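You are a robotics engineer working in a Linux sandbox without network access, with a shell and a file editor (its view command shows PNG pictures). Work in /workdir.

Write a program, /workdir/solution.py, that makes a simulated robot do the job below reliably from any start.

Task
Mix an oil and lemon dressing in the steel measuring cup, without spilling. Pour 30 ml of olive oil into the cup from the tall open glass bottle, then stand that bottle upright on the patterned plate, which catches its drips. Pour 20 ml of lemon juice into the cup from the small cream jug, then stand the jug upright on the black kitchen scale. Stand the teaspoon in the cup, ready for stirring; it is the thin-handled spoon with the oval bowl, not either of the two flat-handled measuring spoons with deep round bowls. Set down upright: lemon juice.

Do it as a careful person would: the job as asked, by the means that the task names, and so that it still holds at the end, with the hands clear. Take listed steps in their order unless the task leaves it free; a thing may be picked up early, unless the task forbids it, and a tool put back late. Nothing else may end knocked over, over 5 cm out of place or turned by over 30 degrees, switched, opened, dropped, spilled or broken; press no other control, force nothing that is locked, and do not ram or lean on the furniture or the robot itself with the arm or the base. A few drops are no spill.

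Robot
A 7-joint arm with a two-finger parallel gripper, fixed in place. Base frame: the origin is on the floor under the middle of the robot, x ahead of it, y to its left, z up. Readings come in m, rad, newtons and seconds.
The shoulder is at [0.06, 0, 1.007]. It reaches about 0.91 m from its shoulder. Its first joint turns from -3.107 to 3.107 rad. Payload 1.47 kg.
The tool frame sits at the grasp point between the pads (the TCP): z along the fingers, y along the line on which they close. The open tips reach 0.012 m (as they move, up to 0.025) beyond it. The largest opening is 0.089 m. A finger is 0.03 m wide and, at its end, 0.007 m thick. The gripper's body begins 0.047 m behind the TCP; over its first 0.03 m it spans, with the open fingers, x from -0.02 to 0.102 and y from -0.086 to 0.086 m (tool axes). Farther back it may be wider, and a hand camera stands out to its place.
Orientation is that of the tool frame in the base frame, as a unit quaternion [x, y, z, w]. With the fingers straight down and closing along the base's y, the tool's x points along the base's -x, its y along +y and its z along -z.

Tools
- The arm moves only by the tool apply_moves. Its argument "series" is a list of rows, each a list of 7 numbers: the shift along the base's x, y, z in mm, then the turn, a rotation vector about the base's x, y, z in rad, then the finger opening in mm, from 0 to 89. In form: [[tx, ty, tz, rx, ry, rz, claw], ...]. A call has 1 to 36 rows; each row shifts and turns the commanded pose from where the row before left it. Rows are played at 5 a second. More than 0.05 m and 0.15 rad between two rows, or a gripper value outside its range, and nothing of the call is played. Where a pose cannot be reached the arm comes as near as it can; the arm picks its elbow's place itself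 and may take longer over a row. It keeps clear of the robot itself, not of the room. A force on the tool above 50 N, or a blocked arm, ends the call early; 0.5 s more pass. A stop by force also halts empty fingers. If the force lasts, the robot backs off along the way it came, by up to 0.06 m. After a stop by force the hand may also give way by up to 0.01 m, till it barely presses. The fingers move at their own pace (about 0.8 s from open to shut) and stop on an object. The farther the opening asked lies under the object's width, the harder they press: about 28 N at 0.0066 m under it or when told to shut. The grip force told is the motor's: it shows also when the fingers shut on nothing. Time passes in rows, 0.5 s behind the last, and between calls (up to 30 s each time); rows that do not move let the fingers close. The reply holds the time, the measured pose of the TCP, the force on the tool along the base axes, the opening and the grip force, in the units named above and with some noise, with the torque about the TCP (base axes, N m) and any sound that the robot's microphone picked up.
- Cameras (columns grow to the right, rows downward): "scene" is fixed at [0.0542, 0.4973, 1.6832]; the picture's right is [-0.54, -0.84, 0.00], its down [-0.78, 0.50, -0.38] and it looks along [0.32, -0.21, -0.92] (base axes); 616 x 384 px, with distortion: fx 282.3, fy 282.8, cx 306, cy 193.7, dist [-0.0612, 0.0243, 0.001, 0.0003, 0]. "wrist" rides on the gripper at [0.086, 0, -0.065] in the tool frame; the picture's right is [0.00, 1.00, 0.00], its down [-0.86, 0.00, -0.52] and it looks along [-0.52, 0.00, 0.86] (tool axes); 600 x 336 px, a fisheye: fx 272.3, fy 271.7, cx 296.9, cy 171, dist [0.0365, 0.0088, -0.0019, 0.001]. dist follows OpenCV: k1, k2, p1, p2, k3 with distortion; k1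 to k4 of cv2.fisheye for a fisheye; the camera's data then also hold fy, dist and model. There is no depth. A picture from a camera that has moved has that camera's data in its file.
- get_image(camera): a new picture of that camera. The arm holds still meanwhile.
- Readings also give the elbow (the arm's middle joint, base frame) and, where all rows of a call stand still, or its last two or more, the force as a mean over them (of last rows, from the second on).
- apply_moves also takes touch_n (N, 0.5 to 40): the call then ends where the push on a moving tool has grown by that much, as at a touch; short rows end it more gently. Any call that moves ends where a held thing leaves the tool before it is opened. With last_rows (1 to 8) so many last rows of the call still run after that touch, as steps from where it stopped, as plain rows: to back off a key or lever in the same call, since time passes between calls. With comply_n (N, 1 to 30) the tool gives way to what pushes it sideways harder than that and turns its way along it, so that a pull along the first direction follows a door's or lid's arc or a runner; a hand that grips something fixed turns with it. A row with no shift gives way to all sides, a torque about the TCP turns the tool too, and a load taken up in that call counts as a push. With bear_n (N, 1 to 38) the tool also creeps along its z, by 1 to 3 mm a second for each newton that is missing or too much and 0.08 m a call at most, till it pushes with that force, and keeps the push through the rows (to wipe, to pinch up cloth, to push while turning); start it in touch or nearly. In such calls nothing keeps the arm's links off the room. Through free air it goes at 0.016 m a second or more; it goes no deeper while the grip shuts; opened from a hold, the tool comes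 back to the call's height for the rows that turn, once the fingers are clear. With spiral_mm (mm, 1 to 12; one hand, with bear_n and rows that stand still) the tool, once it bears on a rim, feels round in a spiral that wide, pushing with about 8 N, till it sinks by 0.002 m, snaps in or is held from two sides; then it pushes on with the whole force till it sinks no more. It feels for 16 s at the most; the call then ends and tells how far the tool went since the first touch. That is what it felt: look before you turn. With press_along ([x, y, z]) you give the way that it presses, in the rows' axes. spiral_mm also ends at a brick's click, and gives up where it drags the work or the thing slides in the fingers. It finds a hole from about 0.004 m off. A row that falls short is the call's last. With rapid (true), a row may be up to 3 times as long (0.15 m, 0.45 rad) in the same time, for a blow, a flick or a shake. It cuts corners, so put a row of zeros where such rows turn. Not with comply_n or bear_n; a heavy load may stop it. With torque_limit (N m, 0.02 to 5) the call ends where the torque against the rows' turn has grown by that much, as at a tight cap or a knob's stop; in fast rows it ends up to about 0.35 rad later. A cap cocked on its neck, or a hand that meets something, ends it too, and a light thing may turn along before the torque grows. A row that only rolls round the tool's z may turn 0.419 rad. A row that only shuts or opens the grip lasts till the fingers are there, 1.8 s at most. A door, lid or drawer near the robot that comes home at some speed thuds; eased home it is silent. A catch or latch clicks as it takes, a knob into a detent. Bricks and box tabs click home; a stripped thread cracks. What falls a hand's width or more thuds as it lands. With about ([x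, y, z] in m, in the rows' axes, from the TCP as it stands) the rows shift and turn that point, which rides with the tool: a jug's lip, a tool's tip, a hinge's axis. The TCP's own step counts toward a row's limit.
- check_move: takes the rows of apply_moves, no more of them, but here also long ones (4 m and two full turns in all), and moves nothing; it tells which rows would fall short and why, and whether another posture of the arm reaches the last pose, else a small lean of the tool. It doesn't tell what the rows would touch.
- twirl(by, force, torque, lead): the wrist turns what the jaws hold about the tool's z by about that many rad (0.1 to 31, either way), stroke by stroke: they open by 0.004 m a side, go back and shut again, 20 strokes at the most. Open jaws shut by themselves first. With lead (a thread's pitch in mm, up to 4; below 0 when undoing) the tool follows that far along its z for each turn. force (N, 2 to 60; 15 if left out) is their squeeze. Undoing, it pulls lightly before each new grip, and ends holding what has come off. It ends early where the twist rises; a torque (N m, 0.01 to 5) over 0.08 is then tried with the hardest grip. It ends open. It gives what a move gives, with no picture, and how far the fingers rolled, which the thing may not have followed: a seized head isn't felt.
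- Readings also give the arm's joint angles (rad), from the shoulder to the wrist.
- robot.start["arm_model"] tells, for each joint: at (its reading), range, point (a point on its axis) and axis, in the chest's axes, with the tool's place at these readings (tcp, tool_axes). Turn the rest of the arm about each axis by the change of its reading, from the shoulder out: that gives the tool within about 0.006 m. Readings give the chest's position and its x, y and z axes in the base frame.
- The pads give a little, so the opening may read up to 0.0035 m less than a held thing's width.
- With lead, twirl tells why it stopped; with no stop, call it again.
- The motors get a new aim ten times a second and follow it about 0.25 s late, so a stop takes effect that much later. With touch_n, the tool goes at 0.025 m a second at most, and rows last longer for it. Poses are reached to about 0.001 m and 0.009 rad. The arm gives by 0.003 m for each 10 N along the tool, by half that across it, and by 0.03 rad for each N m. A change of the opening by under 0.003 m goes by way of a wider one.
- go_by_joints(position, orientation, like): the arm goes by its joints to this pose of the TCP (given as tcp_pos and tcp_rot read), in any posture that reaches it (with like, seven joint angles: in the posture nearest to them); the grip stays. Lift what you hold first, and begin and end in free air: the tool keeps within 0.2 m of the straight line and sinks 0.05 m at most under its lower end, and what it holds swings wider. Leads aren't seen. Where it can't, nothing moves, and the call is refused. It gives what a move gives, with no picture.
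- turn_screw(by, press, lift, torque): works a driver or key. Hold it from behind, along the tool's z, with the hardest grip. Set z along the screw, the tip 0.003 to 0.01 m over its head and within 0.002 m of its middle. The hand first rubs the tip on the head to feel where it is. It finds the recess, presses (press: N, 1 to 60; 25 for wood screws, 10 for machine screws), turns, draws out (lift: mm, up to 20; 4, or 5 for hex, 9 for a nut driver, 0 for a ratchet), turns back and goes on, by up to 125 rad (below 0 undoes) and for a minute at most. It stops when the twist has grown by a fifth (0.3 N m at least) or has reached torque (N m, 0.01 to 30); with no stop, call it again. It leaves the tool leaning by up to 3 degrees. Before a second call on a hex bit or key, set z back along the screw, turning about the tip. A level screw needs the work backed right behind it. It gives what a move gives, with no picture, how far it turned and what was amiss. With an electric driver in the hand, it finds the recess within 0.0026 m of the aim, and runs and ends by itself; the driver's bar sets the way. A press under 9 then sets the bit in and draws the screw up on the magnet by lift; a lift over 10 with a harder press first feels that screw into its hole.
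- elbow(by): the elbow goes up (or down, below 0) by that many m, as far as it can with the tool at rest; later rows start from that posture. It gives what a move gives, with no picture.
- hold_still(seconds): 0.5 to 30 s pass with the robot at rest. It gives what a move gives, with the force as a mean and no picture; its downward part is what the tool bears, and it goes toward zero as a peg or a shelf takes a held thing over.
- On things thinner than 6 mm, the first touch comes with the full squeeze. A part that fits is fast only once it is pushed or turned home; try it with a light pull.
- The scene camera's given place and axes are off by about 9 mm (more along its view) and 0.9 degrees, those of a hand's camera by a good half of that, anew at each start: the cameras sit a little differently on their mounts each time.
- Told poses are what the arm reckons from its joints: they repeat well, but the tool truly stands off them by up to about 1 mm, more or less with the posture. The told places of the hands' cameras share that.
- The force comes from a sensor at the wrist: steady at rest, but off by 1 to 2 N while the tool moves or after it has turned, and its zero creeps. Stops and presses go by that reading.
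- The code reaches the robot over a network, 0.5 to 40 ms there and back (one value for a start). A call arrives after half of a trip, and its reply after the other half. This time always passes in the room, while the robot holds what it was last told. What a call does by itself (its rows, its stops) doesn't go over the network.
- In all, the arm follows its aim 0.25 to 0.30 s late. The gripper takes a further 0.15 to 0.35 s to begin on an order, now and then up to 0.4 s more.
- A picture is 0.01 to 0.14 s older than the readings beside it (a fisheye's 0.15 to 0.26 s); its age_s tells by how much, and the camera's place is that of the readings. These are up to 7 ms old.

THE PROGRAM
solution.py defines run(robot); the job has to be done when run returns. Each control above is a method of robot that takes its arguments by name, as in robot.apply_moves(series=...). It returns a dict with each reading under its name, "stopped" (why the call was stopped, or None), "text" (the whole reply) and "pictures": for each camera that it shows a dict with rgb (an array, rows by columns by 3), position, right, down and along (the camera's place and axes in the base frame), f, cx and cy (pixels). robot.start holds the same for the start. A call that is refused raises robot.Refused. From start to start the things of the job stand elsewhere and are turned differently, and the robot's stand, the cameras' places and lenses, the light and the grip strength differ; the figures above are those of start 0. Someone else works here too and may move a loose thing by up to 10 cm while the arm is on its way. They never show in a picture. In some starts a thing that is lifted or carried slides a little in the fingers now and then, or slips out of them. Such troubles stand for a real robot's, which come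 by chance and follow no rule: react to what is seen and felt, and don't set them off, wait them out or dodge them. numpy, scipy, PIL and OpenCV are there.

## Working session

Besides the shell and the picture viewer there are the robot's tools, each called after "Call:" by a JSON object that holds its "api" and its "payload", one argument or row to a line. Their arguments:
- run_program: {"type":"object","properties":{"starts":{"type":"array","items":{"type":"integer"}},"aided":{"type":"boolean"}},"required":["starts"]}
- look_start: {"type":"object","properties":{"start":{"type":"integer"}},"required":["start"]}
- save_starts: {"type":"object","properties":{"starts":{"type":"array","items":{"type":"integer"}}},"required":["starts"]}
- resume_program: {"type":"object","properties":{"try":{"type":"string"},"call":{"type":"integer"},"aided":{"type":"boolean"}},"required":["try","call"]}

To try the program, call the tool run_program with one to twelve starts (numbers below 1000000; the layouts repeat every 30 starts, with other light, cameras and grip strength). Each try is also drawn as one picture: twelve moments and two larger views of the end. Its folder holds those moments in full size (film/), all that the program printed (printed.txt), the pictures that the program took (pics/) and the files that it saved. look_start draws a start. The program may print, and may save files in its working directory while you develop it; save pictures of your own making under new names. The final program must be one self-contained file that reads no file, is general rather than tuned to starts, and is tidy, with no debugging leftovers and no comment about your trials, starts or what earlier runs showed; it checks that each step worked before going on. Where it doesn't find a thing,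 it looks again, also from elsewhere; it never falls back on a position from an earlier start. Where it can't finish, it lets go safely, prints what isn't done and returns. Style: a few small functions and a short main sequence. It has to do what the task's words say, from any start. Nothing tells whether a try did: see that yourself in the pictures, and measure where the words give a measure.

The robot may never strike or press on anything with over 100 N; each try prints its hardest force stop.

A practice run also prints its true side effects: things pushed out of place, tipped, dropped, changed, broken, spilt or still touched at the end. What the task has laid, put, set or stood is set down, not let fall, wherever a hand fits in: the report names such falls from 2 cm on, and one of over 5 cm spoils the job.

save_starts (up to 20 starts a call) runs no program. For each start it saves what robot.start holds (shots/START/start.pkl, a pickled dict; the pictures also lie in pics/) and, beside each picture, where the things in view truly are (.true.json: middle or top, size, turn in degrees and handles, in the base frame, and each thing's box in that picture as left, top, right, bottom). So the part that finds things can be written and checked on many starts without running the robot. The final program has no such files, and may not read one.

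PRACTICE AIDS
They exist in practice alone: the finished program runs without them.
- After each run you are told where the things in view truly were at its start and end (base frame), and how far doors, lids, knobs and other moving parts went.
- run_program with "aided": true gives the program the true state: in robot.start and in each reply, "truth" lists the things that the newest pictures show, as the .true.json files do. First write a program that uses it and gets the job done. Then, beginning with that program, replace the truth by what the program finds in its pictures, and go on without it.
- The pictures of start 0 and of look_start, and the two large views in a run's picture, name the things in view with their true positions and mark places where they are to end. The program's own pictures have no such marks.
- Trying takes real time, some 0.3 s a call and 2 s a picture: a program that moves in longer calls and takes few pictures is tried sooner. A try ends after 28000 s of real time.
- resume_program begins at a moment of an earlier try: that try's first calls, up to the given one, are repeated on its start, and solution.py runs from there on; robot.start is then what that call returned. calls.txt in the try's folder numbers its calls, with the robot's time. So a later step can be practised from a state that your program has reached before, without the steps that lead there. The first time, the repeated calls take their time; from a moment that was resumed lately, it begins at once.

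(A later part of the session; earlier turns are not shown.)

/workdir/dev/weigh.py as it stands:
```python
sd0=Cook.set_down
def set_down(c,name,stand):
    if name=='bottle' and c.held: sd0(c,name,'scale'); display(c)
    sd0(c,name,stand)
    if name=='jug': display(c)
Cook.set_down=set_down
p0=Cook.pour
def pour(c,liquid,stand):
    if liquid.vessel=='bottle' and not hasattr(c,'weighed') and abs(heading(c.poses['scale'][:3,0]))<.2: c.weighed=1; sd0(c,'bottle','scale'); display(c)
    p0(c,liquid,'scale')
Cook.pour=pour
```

```bash
cd /workdir && cat mk.sh && wc -l src/*.py dev/log.py dev/weigh.py && cat src/a_geom.py src/b_see.py
```

```text
cat src/a_geom.py src/b_see.py src/b_things.py src/c_plan.py src/d_arm.py src/e_kitchen.py src/e_liquid.py src/f_task.py "$@"
   88 src/a_geom.py
  177 src/b_see.py
   49 src/b_things.py
  195 src/c_plan.py
   75 src/d_arm.py
  173 src/e_kitchen.py
   98 src/e_liquid.py
  372 src/f_task.py
   71 dev/log.py
   11 dev/weigh.py
 1309 total
"""Mix an oil and lemon dressing in the steel measuring cup.

Things are found by fitting their outlines to the pictures.  Each handling (grasp, carry, pour, set
down) is chosen from many sampled routes, played through on a model of the arm.  The liquids are dosed
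in small pours, with the level in the cup measured after each.  Lengths are in m, angles in rad.
"""
import time
from dataclasses import dataclass

import cv2
import numpy as np
from numpy.linalg import inv, norm
from scipy import interpolate, ndimage
from scipy.spatial.transform import Rotation

X, Y, Z = np.eye(3)
DEG = np.pi / 180
COUNTER = 0.9
RNG = np.random.default_rng(0)
uniform = RNG.uniform


class Trouble(Exception):
    """A step could not be done."""


class NoWay(Trouble):
    def __str__(self):
        return "the arm has no clear way"


# ---------------------------------------------------------------- poses (4 x 4, singly or in batches)

def shift(*xyz):
    v = np.stack(np.broadcast_arrays(*xyz), -1) if len(xyz) == 3 else np.asarray(xyz[0], float)
    pose = np.tile(np.eye(4), v.shape[:-1] + (1, 1))
    pose[..., :3, 3] = v
    return pose


def turn(axis, angle=1.0):
    v = np.asarray(axis) * np.asarray(angle, float)[..., None]
    pose = np.tile(np.eye(4), v.shape[:-1] + (1, 1))
    pose[..., :3, :3] = Rotation.from_rotvec(v.reshape(-1, 3)).as_matrix().reshape(v.shape + (3,))
    return pose


def place_of(pose):
    return pose[..., :3, 3]


def carried(pose, points):
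    """Points given in the frame of a pose, in the base frame."""
    return points @ np.swapaxes(pose[..., :3, :3], -1, -2) + place_of(pose)[..., None, :]


def carried_balls(pose, balls):
    """The same for balls, which are rows of x, y, z and radius."""
    centres = carried(pose, balls[:, :3])
    return np.concatenate([centres, np.broadcast_to(balls[:, 3:], centres.shape[:-1] + (1,))], -1)


def gap(a, b):
    """Shift and rotation vector that lead from pose a to pose b."""
    rot = b[..., :3, :3] @ np.swapaxes(a[..., :3, :3], -1, -2)
    rotvec = Rotation.from_matrix(rot.reshape(-1, 3, 3)).as_rotvec().reshape(rot.shape[:-1])
    return place_of(b) - place_of(a), rotvec


def moved(pose, step, rotvec):
    out = turn(rotvec) @ pose
    out[..., :3, 3] = place_of(pose) + step
    return out


def heading(direction):
    return np.arctan2(direction[..., 1], direction[..., 0])


def wrapped(angle):
    return (angle + np.pi) % (2 * np.pi) - np.pi


def pointing(azimuth, pitch):
    """The tool pointing along an azimuth, pitch below level, with its camera on top."""
    return turn(Z, azimuth) @ turn(Y, np.pi / 2 + pitch) @ turn(Z, np.pi)


# ---------------------------------------------------------------- pictures, and outlines fitted to them

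CAMERA = shift(0.0864, 0, -0.0642) @ turn(Y, -31.1 * DEG) @ turn(Z, np.pi / 2)
BLURS = np.array([0.4, 1, 2, 3.5, 6])
UPRIGHT = [0.0025, 0.0025, 0, 0, 0, 0.05]       # how far a first guess at a standing thing may be off


class Picture:
    """A picture of the wrist camera with its geometry, and the directions of its edges as doubled complex
    angles.  What the balls (x, y, z, radius) hide is left out."""

    def __init__(self, data, correction=np.eye(4), balls=()):
        self.data, self.told = data, shift(data["position"])
        self.told[:3, :3] = np.transpose([data["right"], data["down"], data["along"]])
        self.tool = self.told @ inv(CAMERA)
        self.axes, self.position = (self.told @ correction)[:3, :3], place_of(self.told @ correction)
        self.colour = np.log(cv2.GaussianBlur(data["rgb"].astype(np.float32), (0, 0), 0.7) + 12)
        rows, columns = np.indices(self.colour.shape[:2])
        pixels = columns + 1j * rows
        self.shown = np.abs(pixels - data["cx"] - 1j * data["cy"]) < 1.12 * data["f"]
        for *centre, radius in balls:
            size = 1.1 * data["f"] * np.arcsin(min(1, radius / norm(centre - self.position)))
            self.shown &= np.abs(pixels - self.pixel(np.array(centre))) > size
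        slope = (cv2.Scharr(self.colour, -1, 1, 0) + 1j * cv2.Scharr(self.colour, -1, 0, 1)) / 32
        energy = (np.abs(slope) ** 2).sum(2)
        edges = self.shown * (slope ** 2).sum(2) / (energy + 12 * np.median(energy))
        self.edges = [ndimage.gaussian_filter(edges, blur) for blur in BLURS]

    def pixel(self, points):
        """Where points appear, as column + 1j * row."""
        x, y, z = np.moveaxis((points - self.position) @ self.axes, -1, 0)
        k, off = self.data["dist"], np.sqrt(x * x + y * y) + 1e-9
        t = np.arctan2(off, z)
        t2 = np.minimum(t * t, 2)
        scale = t / off * (1 + t2 * (k[0] + t2 * (k[1] + t2 * (k[2] + t2 * k[3]))))
        return self.data["cx"] + self.data["f"] * scale * x + 1j * (self.data["cy"] + self.data["fy"] * scale * y)

    @staticmethod
    def sample(layer, pixel, order=1):
        return ndimage.map_coordinates(layer, [pixel.imag, pixel.real], order=order)


def spaced(line, spacing):
    """Evenly spaced rows along a line of rows (x, y, z, radius) given in mm, and its direction at each."""
    line = np.array(line, float) / 1000
    ends = np.r_[0, np.cumsum(norm(np.diff(line[:, :3], axis=0), axis=1))]
    curve, along = interpolate.PchipInterpolator(ends, line), np.arange(spacing / 2, ends[-1], spacing)
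    return curve(along), curve(along, 1)[:, :3]


def ring(radius, height, thick=0.0, spout=0.0, wide=1.0):
    """A level ring, perhaps drawn out along x to a spout that takes that much of it to either side."""
    angle = np.linspace(-np.pi, np.pi, 73)
    out = np.maximum(0, 1 - np.hypot(angle, 0.1) / wide)
    radius = radius + spout * (out / out.max()) ** 2
    return np.c_[radius * np.cos(angle), radius * np.sin(angle), np.full(73, height), np.full(73, thick)]


def mirrored(line):
    return [line, np.array(line) * (1, -1, 1, 1)]


class Shape:
    """The outline of a thing, in mm: rods along lines, the profile (radius, height) of a round body, and
    lines beside it that are bare of edges.  A search first tries its core, in so many turns, every slack m."""

    def __init__(self, lines, profile=None, bare=(), spacing=0.002, slack=0.005, core=None, turns=1):
        parts = [spaced(line, spacing) for line in [*lines, *bare]]
        self.rods, self.directions = (np.vstack(part) for part in zip(*parts))
        self.signs = np.concatenate([np.full(len(rods), 1 if k < len(lines) else -1) for k, (rods, _) in enumerate(parts)])
        self.profile, self.slack, self.core, self.turns = np.zeros((3, 0)), slack, core or self, turns
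        self.middle = self.rods[:, :3].mean(0)
        if profile:
            radius, height = np.array(profile).T / 1000
            curve, height = interpolate.PchipInterpolator(height, radius), np.linspace(height[0], height[-1], 2000)
            length = height + 0.03 * np.cumsum(np.abs(np.gradient(np.arctan(curve(height, 1)))))
            height = np.interp(np.arange(length[0], length[-1], spacing), length, height)
            self.profile = np.array([height, curve(height), curve(height, 1)])
            self.middle = Z * height.mean()

    def edges(self, poses, eye, every):
        """The outline's points and directions as seen from the eye, and how each of them counts."""
        rods, back = self.rods[::every], poses[:, :3, :3].swapaxes(1, 2)
        points, directions = carried(poses, rods[:, :3]), self.directions[::every] @ back
        side = np.cross(directions, points - eye)
        points += side * (rods[:, 3] * (-1) ** np.arange(len(rods)) / norm(side, axis=2))[..., None]
        parts = [(points, directions, np.broadcast_to(self.signs[::every], points.shape[:2]))]
        height, radius, slope = self.profile[:, ::every]
        x, y, z = np.einsum("nji,ni->jn", back, eye - place_of(poses))[..., None]
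        cosine = (radius + slope * (z - height)) / (np.hypot(x, y) + 1e-9)
        for side in (-1, 1):
            angle = np.arctan2(y, x) + side * np.arccos(np.clip(cosine, -1, 1))
            out = np.stack([np.cos(angle), np.sin(angle), 0 * angle], -1)
            points = carried(poses, out * radius[:, None] + Z * height[:, None])
            parts.append((points, np.cross((out - Z * slope[:, None]) @ back, points - eye), np.abs(cosine) < 1))
        return (np.concatenate(part, 1) for part in zip(*parts))

    def match(self, pictures, poses, slack=0.0, every=1):
        """How well the pictures' edges follow the outline in each pose, give or take the slack: from 0 (by
        chance) to 1."""
        total, count = np.zeros((2, len(poses)))
        for picture in pictures:
            rays = carried(poses, self.middle[None])[:, 0] - picture.position
            distance = norm(rays, axis=1)
            ahead = np.flatnonzero(rays @ picture.axes[:, 2] > 0.35 * distance)
            for part in np.split(ahead, range(2000, len(ahead), 2000)) if len(ahead) else ():
                points, directions, shows = self.edges(poses[part], picture.position, every)
                pixel = picture.pixel(points)
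                way = picture.pixel(points + 1e-4 * directions) - pixel
                blur = np.abs(BLURS - slack * picture.data["f"] / np.median(distance[ahead])).argmin()
                found = picture.sample(picture.edges[blur], pixel, int(blur < 2))
                total[part] -= np.where(shows < 0, np.abs(found), shows * (found * way.conj() / (way + 1e-12)).real).sum(1)
                count[part] += ((shows > 0) & picture.sample(picture.shown, pixel, 0)).sum(1)
        return total / np.maximum(count, 0.5 * ((self.signs > 0).sum() + self.profile.shape[1]) / every * len(pictures) ** 0.6)

    def settle(self, pictures, pose, spread, frame=None, rounds=12):
        """The best matching pose near the given one, and its match.  spread: how far it may be off along
        x, y and z and in its turns about them, in the given frame or else its own."""
        mean, scatter, weights = np.zeros(6), np.diag(spread), np.linspace(2, 0, 12) / 12
        frame = pose if frame is None else frame
        for left in np.linspace(1, 0, rounds):
            change = mean + RNG.normal(0, 1, (200, len(scatter))) @ scatter
            poses = frame @ turn(change[:, 3:]) @ shift(change[:, :3]) @ inv(frame) @ pose
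            match = self.match(pictures, poses, 0.6 * max(spread[:3]) * left ** 3, 3 if left > 0.3 else 1)
            best = change[np.argsort(0.002 * ((change / np.maximum(spread, 1e-9)) ** 2).sum(1) - match)[:12]]
            mean, scatter = weights @ best, (best - mean) * np.sqrt(weights)[:, None]
        return poses[match.argmax()], match.max()

    def pick(self, pictures, poses, slack, spread, middle=np.eye(4)):
        """The best matching pose near any of the given ones, and its match.  It turns about the middle."""
        best = poses[np.argsort(-self.match(pictures, poses, slack, 2))[:4]]
        return max((self.settle(pictures, pose, spread, pose @ middle, 9) for pose in best), key=lambda fit: fit[1])

    def search(self, pictures, origin, low, high, avoid=()):
        """The best matching upright pose, and its match.  It lies between two corners (x, y) in the
        frame of the origin, and outside the circles (x, y, radius) to avoid."""
        def best(shape, poses, count, slack, by_turn=1):
            poses = poses[np.argsort(-shape.match(pictures, poses, slack, 5))]
            cells = np.c_[place_of(poses) / (2 * self.slack), by_turn * 2 * heading(poses[:, :3, 0])].round()
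            return poses[np.sort(np.unique(cells, axis=0, return_index=True)[1])[:count]]

        slack = min(self.slack, np.sqrt(np.prod(np.subtract(high, low)) / 8000))
        x, y, spin = np.mgrid[low[0]:high[0]:slack, low[1]:high[1]:slack, :self.turns].reshape(3, -1)
        poses = origin @ shift(x, y, 0) @ turn(Z, (spin + uniform(0, 1, len(x))) * np.pi / self.turns)
        for x, y, radius in avoid:
            poses = poses[norm(place_of(poses)[:, :2] - (x, y), axis=1) > radius]
        poses = best(self.core, poses, 150, slack, 0)[:, None] @ turn(Z, np.arange(0, 360, 5) * DEG)
        for count, slack in ((100, slack), (25, 0.5 * slack)):
            jitter = RNG.normal(0, 0.7, (50, 3)) * (slack, slack, 15 * slack)
            poses = best(self, poses.reshape(-1, 4, 4), count, slack)[:, None] @ shift(jitter * (1, 1, 0)) @ turn(Z, jitter[:, 2])
        poses = [self.settle(pictures, pose, UPRIGHT, rounds=8)[0] for pose in best(self, poses.reshape(-1, 4, 4), 6, slack / 2)]
        pose = max(poses, key=lambda pose: self.trust(pictures, pose) + self.match(pictures, pose[None])[0])
        pose, _ = self.pick(pictures, pose @ turn(Z, np.arange(0, 360, 12) * DEG), 0.001, UPRIGHT)
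        return pose, self.trust(pictures, pose)

    def trust(self, pictures, pose):
        """The mean match of an upright pose in the three pictures that show most of it, which need not
        quite agree on its place."""
        def hidden(picture):
            pixel = picture.pixel(carried(pose, self.rods[:, :3]))
            return norm(place_of(pose) - picture.position) - picture.sample(picture.shown, pixel, 0).mean()

        return np.mean([self.settle([picture], pose, UPRIGHT, rounds=7)[1] for picture in sorted(pictures, key=hidden)[:3]])


FINGERS = Shape(mirrored([(15, 52.9, -26, 0), (15, 52.9, -5, 0)]) + mirrored([(15, 52, -3, 0), (15, 52, 12.1, 0)])
                + mirrored([(15, 52, 12.1, 0), (15, 46, 12.1, 0)]) + mirrored([(13, 44.5, 11.8, 0), (-13.9, 44.5, 11.8, 0)])
                + mirrored([(-13.9, 44.5, 11.8, 0), (-13.9, 44.5, -20, 0)]), spacing=0.001)


def mounting(pictures):
    """How the wrist camera stands off its told pose, by where the open fingers appear in its pictures."""
    picture, tool = pictures[0], pictures[0].tool
    picture.edges = [np.mean(layers, 0) for layers in zip(*(each.edges for each in pictures))]
    poses = tool @ shift(RNG.normal(0, 0.006, (5000, 3)))
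    seen, _ = FINGERS.settle([picture], poses[FINGERS.match([picture], poses, 0.001, 3).argmax()], [0.002] * 6, rounds=18)
    return inv(picture.told) @ tool @ inv(seen) @ picture.told
```

```bash
cd /workdir && cat src/b_things.py src/c_plan.py src/d_arm.py
```

```text
def rod(radius, *points):
    """A line through points (x, z)."""
    return [(x, 0, z, radius) for x, z in points]


def frame(left, right, half, height):
    """The four sides of a level oblong."""
    return [[(x, -half, height, 0), (x, half, height, 0)] for x in (left, right)] + mirrored([(left, half, height, 0), (right, half, height, 0)])


SPOON_HANDLE = [(-23, 0, 12.5, 2.3), (-44, 0, 11, 1.8), (-79, 0, 6.9, 3.2), (-115, 0, 3.2, 4.2)]
SHAPES = dict(      # in the order in which they are looked for
    scale=Shape(frame(-108.8, 108.8, 84, 16) + frame(-97.8, -72.9, 30.3, 18), spacing=0.005, slack=0.012, turns=8),
    bowl=Shape([ring(116.3, 91.8)], spacing=0.006, slack=0.008),
    plate=Shape([ring(114.6, 20.3), ring(79.4, 14.8), ring(64.9, 4.5)], spacing=0.006, slack=0.008),
    jug=Shape([ring(29.4, 98.5, 1.1, 7.5, 0.76), rod(5.7, (-32, 84), (-50, 86), (-64, 79), (-71.6, 65), (-66, 48), (-53, 33), (-40, 26))],
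              [(28.8, 0), (31.1, 8), (34.8, 20), (37.6, 35), (35, 52), (32.2, 66), (30.4, 80)]),
    cup=Shape([ring(42.4, 64.4, 0.75, 5.6, 0.6), rod(1.15, (-43, 60), (-58, 59.4), (-65.4, 54), (-71, 35))], [(23.7, 0), (25.7, 2), (34.6, 31), (40.7, 60)]),
    salt=Shape([ring(42.4, 45, 1.8)], [(40, 0), (43, 4), (43.3, 40)]),
    bottle=Shape([ring(12.6, 245.7, 1), ring(11.4, 267.6)],
                 [(27, 0), (31.2, 5), (31.2, 166), (29, 175), (24, 185), (18.8, 195), (13.6, 205), (12.5, 215), (12.5, 240)], spacing=0.003),
    spoon=Shape([ring(14, 7.4) * (1.6, 1, 1, 1), SPOON_HANDLE],
                bare=[[(45, 0, 0, 2), (28, 0, 0, 2)], [(-25, 0, 0, 13), (-110, 0, 0, 14)], [(20, 0, 0, 23), (-20, 0, 0, 23)]],
                spacing=0.001, slack=0.004, core=Shape([ring(17, 7)], spacing=0.0012)))
CLOSE_UPS = dict(   # what shows of a thing in the hand, or right before it
    bottle=Shape([ring(12.9, 245.7, 1.4)], [(31.1, 110), (31.1, 166), (30.7, 170), (29.2, 175), (24, 185), (18.65, 195), (13.75, 205),
                                            (12.6, 210), (12.1, 220), (12.1, 240)], spacing=0.0012),
    jug=Shape([ring(29.4, 98.6, 1.05, 8.5, 0.75), rod(5.9, (-42, 88.3), (-52, 85.9), (-63.8, 79), (-69.5, 68), (-68.4, 55))], spacing=0.001),
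    cup=Shape([ring(42.4, 64, 1.0, 5.6, 0.6)], spacing=0.0005),
    spoon=Shape([SPOON_HANDLE], spacing=0.0007))


def aiming(pictures, poses):
    """The turn of the wrist camera about the fingertips that makes all pictures agree on where these things are."""
    tips, rows = np.array([0, 0.035, 0.1]), [np.eye(3, 4 + 2 * len(poses)) * 0.05]
    for k, (name, pose) in enumerate(poses.items()):
        for picture in pictures:
            seen, match = SHAPES[name].settle([picture], pose, [0.004, 0.004, 0, 0, 0, 0.015], rounds=9)
            ray = place_of(seen) - picture.position
            moves = np.cross(picture.axes.T, ray - picture.axes @ tips)
            moves -= ray * moves[:, 2:] / ray[2]
            row = np.c_[-moves[:, :2].T, np.eye(2, 2 * len(poses), 2 * k), place_of(seen)[:2] - place_of(pose)[:2]]
            rows.append(row * (match > 0.35) * (ray[2] / norm(ray)) ** 2)
    rows = np.vstack(rows)
    return shift(tips) @ turn(np.linalg.lstsq(rows[:, :-1], rows[:, -1], rcond=None)[0][:3]) @ shift(-tips)


# ---------------------------------------------------------------- a model of the arm, and routes tried on it

SHOULDER = np.array([0.06, 0.0, 1.007])
MAST = (-0.11, 0.175, 0.035, 1.5)            # obstacles are upright cylinders: x, y, radius, top
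HEAD = np.array([-0.08, 0.18, 1.55, 0.12])
OPEN = 0.089
PALM = [(0, y, -0.07, 0.025) for y in (-0.03, 0, 0.03)] + [(0, y, -0.11, 0.036) for y in (-0.017, 0.017)] + [
    (0.089, 0, -0.086, 0.021), (0.055, 0, -0.115, 0.015), (-0.042, 0, -0.104, 0.025), (0, 0, -0.165, 0.045),
    (0, 0, -0.21, 0.043), (0, 0, -0.255, 0.043)]


def hand_balls(opening):
    """Balls (x, y, z, radius) that cover the hand, in the tool frame."""
    y, tip = opening / 2, 0.025 - 1.6 * opening ** 2
    finger = [(x, y + 0.005, tip - back, 0.009) for x in (-0.008, 0.008) for back in (0.008, 0.03)]
    finger += [(0, 0.04 + 0.75 * y, -0.045 - 0.6 * y, 0.013), (0, 0.02 + 0.85 * y, -0.045, 0.013)]
    return np.array(PALM + finger + [(x, -y, z, r) for x, y, z, r in finger])


def clear_of(balls, obstacles):
    """The least distance from the balls of each candidate to the obstacles."""
    x, y, radius, top = np.array(obstacles).T
    side = np.hypot(balls[..., :1] - x, balls[..., 1:2] - y) - radius
    above = balls[..., 2:3] - top
    distance = np.where((side > 0) & (above > 0), np.hypot(side, above), np.maximum(side, above))
    return (distance.min(-1) - balls[..., 3]).min(-1)


def apart(a, b):
    """The least distance between two sets of balls, for each candidate."""
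    return (norm(a[:, :, None, :3] - b[:, None, :, :3], axis=3) - a[:, :, None, 3] - b[:, None, :, 3]).min((1, 2))


class ArmModel:
    """Kinematics and clearances for batches of joint angles."""

    def __init__(self, start):
        told, chest = start["arm_model"], np.array(start["chest position"])
        self.at, (self.low, self.high) = np.array(told["at"]), np.array(told["range"]).T
        self.low[3] = 0.53      # the elbow is never quite stretched
        self.points = np.vstack([told["point"], told["tcp"]]) + chest
        self.axes = np.array(told["axis"]) / norm(told["axis"], axis=1, keepdims=True)
        self.cross = np.cross(np.eye(3), self.axes[:, None])
        self.tool = Rotation.from_matrix(np.transpose(told["tool_axes"])).as_matrix()

    def forward(self, q):
        """The tool's pose, and the joints' places and axes."""
        a = (q - self.at)[..., None, None]
        turns = np.eye(3) + np.sin(a) * self.cross + (1 - np.cos(a)) * (self.cross @ self.cross)
        points, axes, rot = np.empty((len(q), 8, 3)), np.empty((len(q), 7, 3)), np.eye(3)
        points[:, 0] = self.points[0]
        for i in range(7):
            rot = rot @ turns[:, i]
            axes[:, i] = rot @ self.axes[i]
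            points[:, i + 1] = points[:, i] + rot @ (self.points[i + 1] - self.points[i])
        pose = shift(points[:, 7])
        pose[:, :3, :3] = rot @ self.tool
        return pose, points[:, :7], axes

    def reach(self, q, goal, rounds, damping=1e-4):
        """The joints nearest to q that reach the goals, as the robot picks them, and what is left over."""
        for done in range(rounds + 1):
            pose, points, axes = self.forward(q)
            error = np.hstack(gap(pose, goal))
            if done == rounds:
                return q, np.abs(error).max(1)
            jac = np.concatenate([np.cross(axes, place_of(pose)[:, None] - points), axes], 2)
            step = (jac @ np.linalg.solve(jac.swapaxes(1, 2) @ jac + damping * np.eye(6), error[..., None]))[..., 0]
            q = np.clip(q + step / np.maximum(1, 2 * np.abs(step).max(1, keepdims=True)), self.low, self.high)

    def freedom(self, q):
        return np.minimum(q - self.low, self.high - q).min(1)

    def balls(self, q, opening):
        """Balls that cover the upper arm (3), the forearm (4), the wrist (3) and the hand."""
        pose, points, axes = self.forward(q)
        upper = [points[:, 2] - axes[:, 2] * back for back in (0.2, 0.1, 0)]
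        fore = [points[:, 3] - axes[:, 3] * 0.03] + [points[:, 4] - axes[:, 4] * back for back in (0.3, 0.23, 0.16)]
        wrist = [points[:, 4] - axes[:, 4] * 0.09 - axes[:, 5] * 0.04, points[:, 4] - axes[:, 5] * 0.045, points[:, 4]]
        radii = np.tile([0.06, 0.06, 0.06, 0.085, 0.06, 0.055, 0.05, 0.05, 0.052, 0.052], (len(q), 1))
        return np.hstack([np.dstack([np.stack(upper + fore + wrist, 1), radii]), carried_balls(pose, hand_balls(opening))])

    def clearance(self, q, obstacles, opening=OPEN, touching=()):
        """The room left to the obstacles and the robot itself.  The hand may meet the things in touching,
        which the rest of the arm has to keep off."""
        balls = self.balls(q, opening)
        return np.min([clear_of(balls, [MAST, *obstacles]), clear_of(balls[:, :10], [MAST, *touching]),
                       clear_of(balls[:, 5:], [(*SHOULDER[:2], 0.075, 1.075)]), apart(balls, HEAD[None, None]),
                       apart(balls[:, 7:], balls[:, :3]), apart(balls[:, 10:], balls[:, 3:7]) + 0.01], 0)


class Routes:
    """Candidate routes of the hand, extended leg by leg; those that the arm can't follow drop out.
    Whatever array is set as an attribute holds one row for each candidate."""

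    def __init__(self, model, q, **choices):
        self.model = model
        self.first = self.q = q
        self.pose = model.forward(q)[0]
        self.freedom, self.cost = np.ones(len(q)), np.zeros(len(q))
        vars(self).update(choices)

    @classmethod
    def anywhere(cls, model, poses, **choices):
        """Routes that begin at the poses, in whatever posture."""
        seeds = uniform(0.7 * model.low, 0.7 * model.high, (len(poses), 7))
        seeds[:, 0] = heading(place_of(poses) - SHOULDER) + RNG.normal(0, 0.8, len(poses))
        seeds[:, 1:3] *= 0.5
        q, error = model.reach(seeds, poses, 25, 1e-3)
        routes = cls(model, q, **choices)
        routes.pose = poses
        routes.keep((error < 1e-3) & (model.freedom(q) > 0.15))
        return routes

    def __len__(self):
        return len(self.q)

    def keep(self, which):
        vars(self).update({name: rows[which] for name, rows in vars(self).items() if isinstance(rows, np.ndarray)})
        if not len(self):
            raise NoWay

    def score(self):
        return np.minimum(self.freedom / 0.4, 1) - self.cost

    def branch(self, count):
        """Copy the candidates, the better ones more often, to try different next legs on them."""
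        weight = np.exp(2.5 * (self.score() - self.score().max()))
        self.keep(RNG.choice(len(self), count, p=weight / weight.sum()))
        return count

    def follow(self, name, poses, obstacles, load=None, least=0.008, **hand):
        """Add a leg through the poses.  load: balls of a held thing, whose frame the tool has at self.grip."""
        setattr(self, name, np.stack([np.broadcast_to(pose, self.pose.shape) for pose in poses], 1))
        self.room = np.full(len(self), 0.03)
        for k in range(len(poses)):
            step, rotvec = gap(self.pose, getattr(self, name)[:, k])
            parts = int(max(norm(step, axis=1).max() / 0.03, norm(rotvec, axis=1).max() / 0.15)) + 1
            self.step, self.rotvec = step / parts, rotvec / parts
            for _ in range(parts):
                self.pose = moved(self.pose, self.step, self.rotvec)
                q, error = self.model.reach(self.q, self.pose, 2)
                swing, self.q = np.abs(q - self.q).max(1), q
                allowed = 0.02 + 2.5 * norm(self.rotvec, axis=1) + 10 * norm(self.step, axis=1)
                room = self.model.clearance(q, obstacles, **hand)
                if load is not None:
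                    balls = carried_balls(self.pose @ inv(self.grip), load)
                    room = np.minimum(room, clear_of(balls, [MAST, (*SHOULDER[:2], 0.12, 1.4), *obstacles]))
                self.room, self.freedom = np.minimum(self.room, room), np.minimum(self.freedom, self.model.freedom(q))
                self.cost = self.cost + 0.04 * swing
                self.keep((error < 2e-3) & (swing < allowed) & (room > least) & (self.freedom > 0.08))
        self.cost = self.cost + 20 * (0.03 - self.room)

    def carry(self, name, goals, obstacles, load, **hand):
        """Add a leg that takes an upright held thing to the goals, turning it either way round."""
        begin, count = self.pose @ inv(self.grip), len(self)
        spin = wrapped(heading(goals[:, :3, 0]) - heading(begin[:, :3, 0]))
        spin -= 2 * np.pi * np.sign(spin) * (np.abs(spin) > uniform(1.5, 4, count))
        middle = (place_of(begin) + place_of(goals)) / 2
        middle[:, 2] = np.maximum(begin[:, 2, 3], goals[:, 2, 3]) + uniform(0, 0.1, count)
        middle[:, :2] += (middle - SHOULDER)[:, :2] * uniform(-0.15, 0.35, (count, 1))
        via = shift(middle) @ turn(Z, heading(begin[:, :3, 0]) + spin / 2)
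        self.follow(name, [via @ self.grip, goals @ self.grip], obstacles, load, **hand)

    def best(self, count=1):
        self.keep(np.argsort(-self.score())[:count])
        return self


def joint_line(a, b, step):
    return np.linspace(a, b, int(np.abs(b - a).max() / step) + 2)


def joint_way(model, start, goal, obstacles):
    """Joint angles to pass through on a clear way from start to goal."""
    need = min(0.05, model.clearance(np.array([start, goal]), obstacles).min() - 0.004)

    def free(a, b):
        return model.clearance(joint_line(a, b, 0.05), obstacles).min() >= need

    if free(start, goal):
        return [goal]
    trees = [[start]], [[goal]]
    for attempt in range(1500):
        near = start + (goal - start) * uniform() + RNG.normal(0, 0.25 + attempt / 400, 7)
        via = np.clip(near, model.low + 0.1, model.high - 0.1)
        joined = []
        for tree in trees:
            way = min(tree, key=lambda way: norm(way[-1] - via) + 0.5 * len(way))
            if free(way[-1], via):
                tree.append(way + [via])
                joined.append(way)
        if len(joined) == 2:
            return joined[0][1:] + [via] + joined[1][::-1]
    raise NoWay
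# ---------------------------------------------------------------- the arm itself

class Arm:
    """Moves the robot and keeps the pose and the opening that it was last told."""

    def __init__(self, robot):
        self.robot, self.reading, self.model = robot, robot.start, ArmModel(robot.start)
        self.pose, self.opening = self.measured(), OPEN

    def measured(self):
        return shift(self.reading["tcp_pos"]) @ turn(Rotation.from_quat(self.reading["tcp_rot"]).as_rotvec())

    def joints(self):
        return np.array(self.reading["joint angles"])

    def play(self, poses, **options):
        """Send one row for each pose.  Tells why the robot stopped early, if it did."""
        for k in range(0, len(poses), 36):
            rows = []
            for pose in poses[k:k + 36]:
                step, rotvec = gap(self.pose, pose)
                rows.append([*(1000 * step).tolist(), *rotvec.tolist(), 1000 * float(self.opening)])
                self.pose = pose
            self.reading = self.robot.apply_moves(series=rows, **options)
            step, rotvec = gap(self.pose, self.measured())
            if self.reading["stopped"] or norm(step) > 0.012 or norm(rotvec) > 0.08:
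                self.pose = self.measured()
                return self.reading["stopped"] or "fell short"
        return None

    def glide(self, poses, speed=0.12, **options):
        """Go through the poses, easing in and out so that nothing sloshes."""
        corners = np.array([self.pose, *poses])
        step, rotvec = gap(corners[:-1], corners[1:])
        length = np.maximum(norm(step, axis=1), 0.25 * norm(rotvec, axis=1)) + 1e-9
        ends = np.r_[0, np.cumsum(length)]
        count = np.arange(int(ends[-1] / (0.2 * speed) + 2 * min(1, ends[-1] / 0.03)) + 1)
        pace = np.minimum(np.minimum(count, count[::-1]) + 1, 3)
        along = np.cumsum(pace) / pace.sum() * ends[-1]
        leg = np.clip(np.searchsorted(ends, along) - 1, 0, len(length) - 1)
        part = ((along - ends[leg]) / length[leg])[:, None]
        return self.play(moved(corners[leg], step[leg] * part, rotvec[leg] * part), **options)

    def go(self, poses, speed=0.12, **options):
        stop = self.glide(poses, speed, **options)
        if stop:
            raise Trouble("the arm stopped: " + stop)

    def width(self):
        return self.reading["gripper_width"]

    def shoot(self):
        """What the wrist camera shows once the hand has come to rest."""
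        time.sleep(0.4)
        self.reading = {**self.reading, **self.robot.get_image(camera="wrist")}
        return self.reading["pictures"]["wrist"]

    def open_to(self, opening):
        self.opening = opening
        self.play([self.pose] * 3)

    def swing(self, goal, obstacles):
        """Take the empty hand to a posture."""
        for via in joint_way(self.model, self.joints(), goal, obstacles):
            for q in joint_line(self.joints(), via, 0.8)[1:]:
                pose = self.model.forward(q[None])[0][0]
                try:
                    self.reading = self.robot.go_by_joints(position=place_of(pose).tolist(), like=q.tolist(),
                                                           orientation=Rotation.from_matrix(pose[:3, :3]).as_quat().tolist())
                except self.robot.Refused as refusal:
                    raise Trouble(f"the arm would not move: {refusal}")
                self.pose = pose
                if self.reading["stopped"]:
                    self.pose = self.measured()
                    raise Trouble("the arm stopped: " + self.reading["stopped"])
```

```bash
cd /workdir && cat src/e_kitchen.py src/e_liquid.py
```

```text
# ---------------------------------------------------------------- what stands where

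LOW_THINGS = (0, 0, 2, COUNTER + 0.015)
ANYTHING = [(*place_of(shift(SHOULDER) @ turn(Z, a) @ shift(0.52, 0, 0))[:2], 0.3, 1.17) for a in np.arange(-100, 101, 20) * DEG]
WITHIN_REACH, BEFORE_THE_SCALE, NEARBY = ((-0.1, -1), (1.05, 1)), ((-0.7, -0.65), (0.05, 0.5)), ((-0.13, -0.13), (0.13, 0.13))
FOOTPRINTS = dict(      # upright cylinders: x and y in the thing's frame, radius, top
    bottle=[(0, 0, 0.033, 0.268)], cup=[(0, 0, 0.044, 0.065), (-0.056, 0, 0.013, 0.062)],
    jug=[(0, 0, 0.04, 0.1), (-0.048, 0, 0.012, 0.092), (-0.066, 0, 0.012, 0.088)], plate=[(0, 0, 0.115, 0.021)],
    scale=[(x, y, 0.052, 0.02) for x in (-0.064, 0, 0.064) for y in (-0.04, 0.04)],
    spoon=[], salt=[(0, 0, 0.044, 0.046)], bowl=[(0, 0, 0.12, 0.095)])
BALLS = dict(
    bottle=np.array([(0, 0, z, 0.034) for z in (0.025, 0.06, 0.095, 0.13, 0.165)] + [(0, 0, z, 0.015) for z in (0.21, 0.235, 0.257)]),
    jug=np.array([(0, 0, 0.036, 0.038), (0, 0, 0.072, 0.03), (0.028, 0, 0.094, 0.01), (-0.052, 0, 0.055, 0.028)]),
    spoon=np.array([(0.007, 0, 0.007, 0.016), (-0.028, 0, 0.01, 0.008), (-0.058, 0, 0.01, 0.006), (-0.108, 0, 0.004, 0.007)]))
WIDTHS = dict(bottle=0.063, jug=0.074, spoon=0.007)
PLAY = dict(            # how far a vessel can move in the fingers: along its axis, and in turns about x, y and z
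    bottle=np.array([(-0.05, -0.22, 0, 0), (0.002, 0.22, 0, 0)]), jug=np.array([(-0.018, -0.3, -0.04, -0.1), (0.001, 0.3, 0.14, 0.1)]))


def in_sight(cameras, points, balls):
    """For each pose of the wrist camera, whether all points are in its picture and none behind its balls."""
    rays = points - place_of(cameras)[:, None]
    far = norm(rays, axis=2, keepdims=True)
    _, down, along = np.moveaxis(rays / far @ cameras[:, :3, :3], -1, 0)
    framed = (along > 0.56) & (np.abs(down / np.sinc(np.arccos(along) / np.pi)) < 0.56)
    centres = balls[..., :3] - place_of(cameras)[:, None]
    depth = rays / far @ centres.swapaxes(1, 2)
    hidden = (depth > 0) & (depth < far) & ((centres ** 2).sum(2)[:, None] - depth ** 2 < balls[:, None, :, 3] ** 2)
    return framed.all(1) & ~hidden.any((1, 2))


class Kitchen:
    """Knows where the things stand and how the hand holds one, and looks to keep that true."""

    def __init__(self, robot):
        self.arm, self.mount = Arm(robot), None
        self.poses, self.ruled_out = {}, {name: [] for name in SHAPES}
        self.held, self.firm, self.span, self.slides = None, True, OPEN, 0
        self.grip = self.first_grip = np.eye(4)         # the tool's pose in the frame of the held thing

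    def cylinders(self, name):
        pose = self.poses[name]
        return [(*place_of(pose @ shift(x, y, 0))[:2], radius, pose[2, 3] + top) for x, y, radius, top in FOOTPRINTS[name]]

    def obstacles(self, *but):
        return [LOW_THINGS] + [each for name in self.poses if name not in (self.held, *but) for each in self.cylinders(name)]

    def hand(self):
        """Balls that cover the fingers and what they hold, in the tool frame."""
        load = carried_balls(inv(self.grip), BALLS[self.held]) if self.held else np.zeros((0, 4))
        return np.vstack([hand_balls(self.arm.width())[len(PALM):], load])

    def look(self):
        """A picture from where the hand is.  It also tells how the hand holds what it holds."""
        data = self.arm.shoot()
        if self.held and self.arm.width() < 0.4 * WIDTHS[self.held]:
            name, self.held = self.held, None
            raise Trouble(f"the {name} slipped out of the fingers")
        if self.held in PLAY:
            self.check_hold(Picture(data, self.mount))
        return Picture(data, self.mount, carried_balls(self.arm.pose, self.hand()))

    def note_hold(self, name):
        """Note how the fingers have closed on a thing."""
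        self.held, self.firm, self.span, self.slides = name, True, self.arm.width(), 1
        if name in PLAY:
            picture, spread = Picture(self.arm.shoot(), self.mount), [0.001, 0.002, 0.0005, 0.002, 0.002, 0.02 * (name == "jug")]
            pose, _ = CLOSE_UPS[name].settle([picture], picture.tool @ inv(self.grip), spread)
            self.grip = inv(pose) @ picture.tool
        self.first_grip = self.grip

    def check_hold(self, picture):
        """Follow a vessel that slides or pivots in the fingers."""
        shape, tool, play = CLOSE_UPS[self.held], picture.tool, PLAY[self.held]
        middle, change = shift(0, 0, self.first_grip[2, 3]), uniform(*play, (3000, 4))
        poses = tool @ inv(self.first_grip) @ middle @ turn(change[:, 1:]) @ shift(0, 0, change[:, 0]) @ inv(middle)
        pose, match = shape.pick([picture], poses, 0.0004, [0.0003, 0.0003, 0.001, *(0.015 * (play[1, 1:] > 0))], middle)
        still = shape.settle([picture], tool @ inv(self.grip), [0.0003, 0.0003, 0.0003, 0, 0, 0], rounds=4)[1]
        if match > 0.33 and (match > still + 0.08 or abs(self.arm.width() - self.span) > 0.0003):
            self.grip, self.span, self.slides = inv(pose) @ tool, self.arm.width(), self.slides + 1
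        self.firm = max(match, still) > 0.33 and self.grip[2, 3] - self.first_grip[2, 3] < dict(bottle=0.028, jug=0.017)[self.held]

    def find(self, name, pictures, origin=None, area=NEARBY):
        """Search an area for a thing, near its last place unless told otherwise.  Tells whether it is there."""
        shape, last = SHAPES[name], self.poses[name] if origin is None else origin
        beside = [other for other, pose in self.poses.items() if other not in (name, self.held) and abs(pose[2, 3] - last[2, 3]) < 0.002]
        avoid = [(x, y, radius + 0.015) for other in beside for x, y, radius, _ in self.cylinders(other)]
        pose, match = shape.search(pictures, last, *area, avoid + self.ruled_out[name])
        if origin is None:
            unmoved, _ = shape.settle(pictures, last, UPRIGHT)
            pose = unmoved if shape.trust(pictures, unmoved) > 0.88 * match else pose
        if match < (0.42 if name == "spoon" and len(pictures) == 1 else 0.3):
            return False
        spin = wrapped(heading(last[:3, 0]) - heading(pose[:3, 0]))
        self.poses[name] = pose @ turn(Z, dict(scale=np.pi * (abs(spin) > np.pi / 2), bottle=spin).get(name, 0))
        return True

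    def locate(self, name):
        """Look where a thing is now.  Tells how far that is from where it was taken to be."""
        before = self.poses[name]
        if not self.find(name, [self.look()]):
            raise Trouble(f"the {name} is not to be seen where it was")
        step, rotvec = gap(before, self.poses[name])
        return max(norm(step), 0.05 * norm(rotvec))

    def look_over(self, name, count=1500):
        """A picture of a thing from above, taken with the empty hand."""
        model, here = self.arm.model, np.tile(self.arm.joints(), (count, 1))
        cameras = pointing(uniform(-np.pi, np.pi, count), uniform(60, 90, count) * DEG) @ turn(Z, uniform(0, np.pi, count))
        poses = shift(place_of(self.poses[name])) @ cameras @ shift(0, 0, -uniform(0.3, 0.42, count)) @ inv(CAMERA)
        q, error = model.reach(here, poses, 20, 1e-3)
        routes = Routes(model, q, cost=np.abs(norm(q - here, axis=1) - 0.5))
        routes.keep((error < 1e-3) & (model.freedom(q) > 0.15) & (model.clearance(q, self.obstacles()) > 0.05))
        self.arm.swing(routes.best().q[0], self.obstacles())
        return self.look()

    def confirm(self, name):
        """Look at a thing from close above.  If it is not there, the next survey looks elsewhere."""
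        if not any(self.find(name, [self.look_over(name)], self.poses[name]) for _ in range(2)):
            self.ruled_out[name] = self.ruled_out[name][-1:] + [(*place_of(self.poses[name])[:2], 0.07)]
            raise Trouble(f"the {name} is not where it seemed to be")

    def survey(self):
        """Look over the counter from above, each time from other places, and find everything on it."""
        arm, views, first = self.arm, [], self.mount is None
        aside = 0 if first else uniform(-10, 10)
        sweep = [((azimuth + aside) * DEG, -0.4, 0, 1.75, 0, 1.5 if azimuth % 40 else 1.2, 0) for azimuth in range(-80, 81, 20)]
        for joints in sweep if arm.joints()[0] < 0 else sweep[::-1]:
            arm.swing(np.array(joints), self.obstacles() + ([] if "bottle" in self.poses else ANYTHING))
            views.append((arm.shoot(), carried_balls(arm.pose, self.hand())))
        if first:
            self.mount = mounting([Picture(data) for data, _ in views])
        self.identify(views, first)

    def identify(self, views, first):
        pictures = [Picture(data, self.mount, balls) for data, balls in views]
        for name in SHAPES:
            anywhere = (self.poses["scale"], BEFORE_THE_SCALE) if name != "scale" else (shift(0, 0, COUNTER), WITHIN_REACH)
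            known = name in self.poses and name != "spoon" and not self.ruled_out[name]
            found = known and self.find(name, pictures) or self.find(name, pictures, *anywhere)
            if not found and name not in ("bowl", "salt", *self.poses):
                raise Trouble(f"the {name} is nowhere to be seen")
            if first and name == "plate":
                self.mount = self.mount @ aiming(pictures, self.poses)
                pictures = [Picture(data, self.mount, balls) for data, balls in views]
                self.poses = {name: SHAPES[name].settle(pictures, pose, UPRIGHT)[0] for name, pose in self.poses.items()}

    def routes(self, count=1):
        """Routes that begin where the arm is."""
        return Routes(self.arm.model, np.tile(self.arm.joints(), (count, 1)), grip=np.tile(self.grip, (count, 1, 1)))

    def viewpoints(self, name, radius, elevation, distance, tilt, lowest=0.008, count=40000):
        """Routes to poses from which the camera sees a level circle on a thing past the held one, which leans
        by tilt at the most and stays that much above the counter."""
        begin, target = self.arm.pose, place_of(self.poses[name]) + 0.03 * Z
        swing = heading(target - SHOULDER) - heading(place_of(begin) - SHOULDER)
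        poses = turn(Z, RNG.normal(swing * uniform(0, 1, count), 0.6)) @ turn(RNG.normal(0, 0.4, (count, 3))) @ begin
        rays = (poses @ CAMERA @ turn(np.c_[uniform(-0.2, 0.45, count), uniform(-0.85, 0.85, count), np.zeros(count)]))[:, :3, 2]
        far, steep = uniform(*distance, count), np.arcsin(-rays[:, 2]) / DEG
        poses[:, :3, 3] += target - rays * far[:, None] - place_of(poses @ CAMERA)
        fit = ((poses @ inv(self.grip))[:, 2, 2] > np.cos(tilt * DEG)) & (steep > elevation[0]) & (steep < elevation[1])
        poses, far, balls = poses[fit], far[fit], carried_balls(poses[fit], self.hand())
        routes = self.routes(len(poses))
        step, rotvec = gap(begin, poses)
        bow = norm(step, axis=1, keepdims=True) * uniform(0, 0.8, (len(poses), 1))
        routes.via = moved(begin, step / 2 + bow * (place_of(begin) + step / 2 - SHOULDER), rotvec / 2)
        routes.goal, routes.cost = poses, 1.3 * np.log(far) + bow[:, 0] + 0.5 * norm(np.hstack([step, rotvec]), axis=1)
        routes.keep(in_sight(poses @ CAMERA, target + ring(radius, 0)[::6, :3] / 1000, balls) & (clear_of(balls, [LOW_THINGS]) > lowest))
        routes.best(700)
        routes.follow("look", [routes.via, routes.goal], self.obstacles(), BALLS[self.held], opening=self.arm.width())
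        return routes


# ---------------------------------------------------------------- the level in the cup, and how much has been poured

FLOOR, TAPER = 0.0265, 0.2206       # the cup's inner radius at its floor, and how that grows with the height
HEIGHTS = np.arange(-0.008, 0.034, 0.0001)


def depth(ml):
    return (np.cbrt(FLOOR ** 3 + 3e-6 * TAPER * ml / np.pi) - FLOOR) / TAPER


def read_level(picture, cup):
    """The height at which the green of the oil ends on the cup's far wall, and how yellow it is below that.
    In an empty cup: the height of the floor's edge, and 0."""
    angle, height = np.meshgrid(heading(cup - picture.position) + np.linspace(-0.9, 0.9, 60), HEIGHTS)
    radius = FLOOR + TAPER * (height - 0.0015)
    pixel = picture.pixel(cup + np.dstack([radius * np.cos(angle), radius * np.sin(angle), height]))
    red, green, blue = (picture.sample(picture.colour[..., k], pixel) for k in range(3))
    fading, brightening = ndimage.gaussian_filter1d([red - green, red + green + blue], 6, axis=1, order=1)
    line = fading.mean(1).argmax()
    if fading[line].mean() < 0.0006:
        return HEIGHTS[np.tanh(33 * brightening[HEIGHTS < 0.008]).mean(1).argmax()], 0
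    yellow = (green - blue).mean(1)
    return HEIGHTS[line], yellow[max(0, line - 90):max(1, line - 50)].mean() - yellow[line:][-60:].mean()


@dataclass
class Liquid:
    """A liquid, its vessel, and a cloud of guesses at what has been poured.  Tilts are in degrees."""
    vessel: str
    amount: float       # ml to pour
    before: float       # ml that are in the cup by then
    lip: tuple          # in the vessel's frame
    tall: float         # how far the vessel hangs below its lip
    poised: float       # a tilt at which nothing runs
    onset: float        # about where it begins to run, give or take the doubt
    doubt: float
    steepest: float
    drain: float        # ml that are free to run for each degree beyond the onset
    slowness: float     # seconds in which most of them do
    most: float         # ml in one pour
    faint: float        # ml that may not show yet
    jump: float         # how the line on the wall moves as soon as they do

    def __post_init__(self, count=5000):
        self.poured, self.zero, self.onsets = np.zeros(count), np.zeros(count), np.full(count, self.onset)
        self.times, self.jumps = self.slowness * RNG.lognormal(0, 0.2, count), RNG.normal(self.jump, 0.0004, count)
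        self.pours, self.shows, self.plain = 0, False, 0

    def tipped(self, spot, degrees):
        """The vessel's pose with its lip over the spot, as low as its body allows."""
        height = max(0.02, self.tall * np.cos(degrees * DEG))
        return spot @ shift(0, 0, height) @ turn(Y, degrees * DEG) @ shift(-np.array(self.lip))

    def missing(self):
        return self.amount - self.poured.mean()

    def unsettle(self, part):
        self.onsets = self.onsets + part * self.doubt * RNG.standard_t(4, len(self.onsets))

    def gain(self, degrees, seconds):
        """What runs out while the vessel goes to a tilt, stays there so long and comes back."""
        return np.maximum(0, (degrees - self.onsets) * self.drain - self.poured) * (1 - np.exp(-(seconds + 0.8) / self.times))

    def choose(self, options, gains):
        """The first option that gives enough: likely under what is missing, but a good part of it."""
        want, (likely, high) = min(self.missing() + 0.3, self.most), np.percentile(gains, [50, 88], axis=1)
        return options[np.argmax(np.r_[((high > want) & (likely > 0.4 * want))[:-1], True])]

    def next_tilt(self):
        degrees = np.arange(self.poised, self.steepest, 0.05)
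        return self.choose(degrees, self.gain(degrees[:, None], 0.3 + min(self.missing(), self.most) / 10))

    def next_stay(self, degrees):
        seconds = np.arange(0, 2.5, 0.05)
        return self.choose(seconds, self.gain(degrees, seconds[:, None]))

    def line(self):
        return self.zero + depth(self.before + self.poured) + self.jumps * self.shows

    def tare(self, height, yellow):
        """Take this reading, from a new place, as that of what is in the cup now."""
        self.zero, self.plain = self.zero + height - self.line() + RNG.normal(0, 0.0002, len(self.zero)), yellow

    def account(self, pour, slid, height=None, yellow=0):
        """Add a pour (tilt and stay) to the guesses, and keep those that agree with the reading after it."""
        self.unsettle(1 if slid else 0.12)
        self.poured = self.poured + self.gain(*pour) * RNG.lognormal(0, 0.08, len(self.poured))
        self.pours, self.shows = self.pours + 1, self.shows or yellow > self.plain + 0.06
        if height is None:
            return
        if self.shows:
            weight = (1 + ((self.line() - height) / 0.0006) ** 2) ** -2.5 * (0.01 + (self.poured > 0))
        else:
            weight = (1 + (self.poured / self.faint) ** 2) ** -2.5
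        kept = RNG.choice(len(weight), len(weight), p=weight / weight.sum())
        vars(self).update({name: rows[kept] for name, rows in vars(self).items() if isinstance(rows, np.ndarray)})
```

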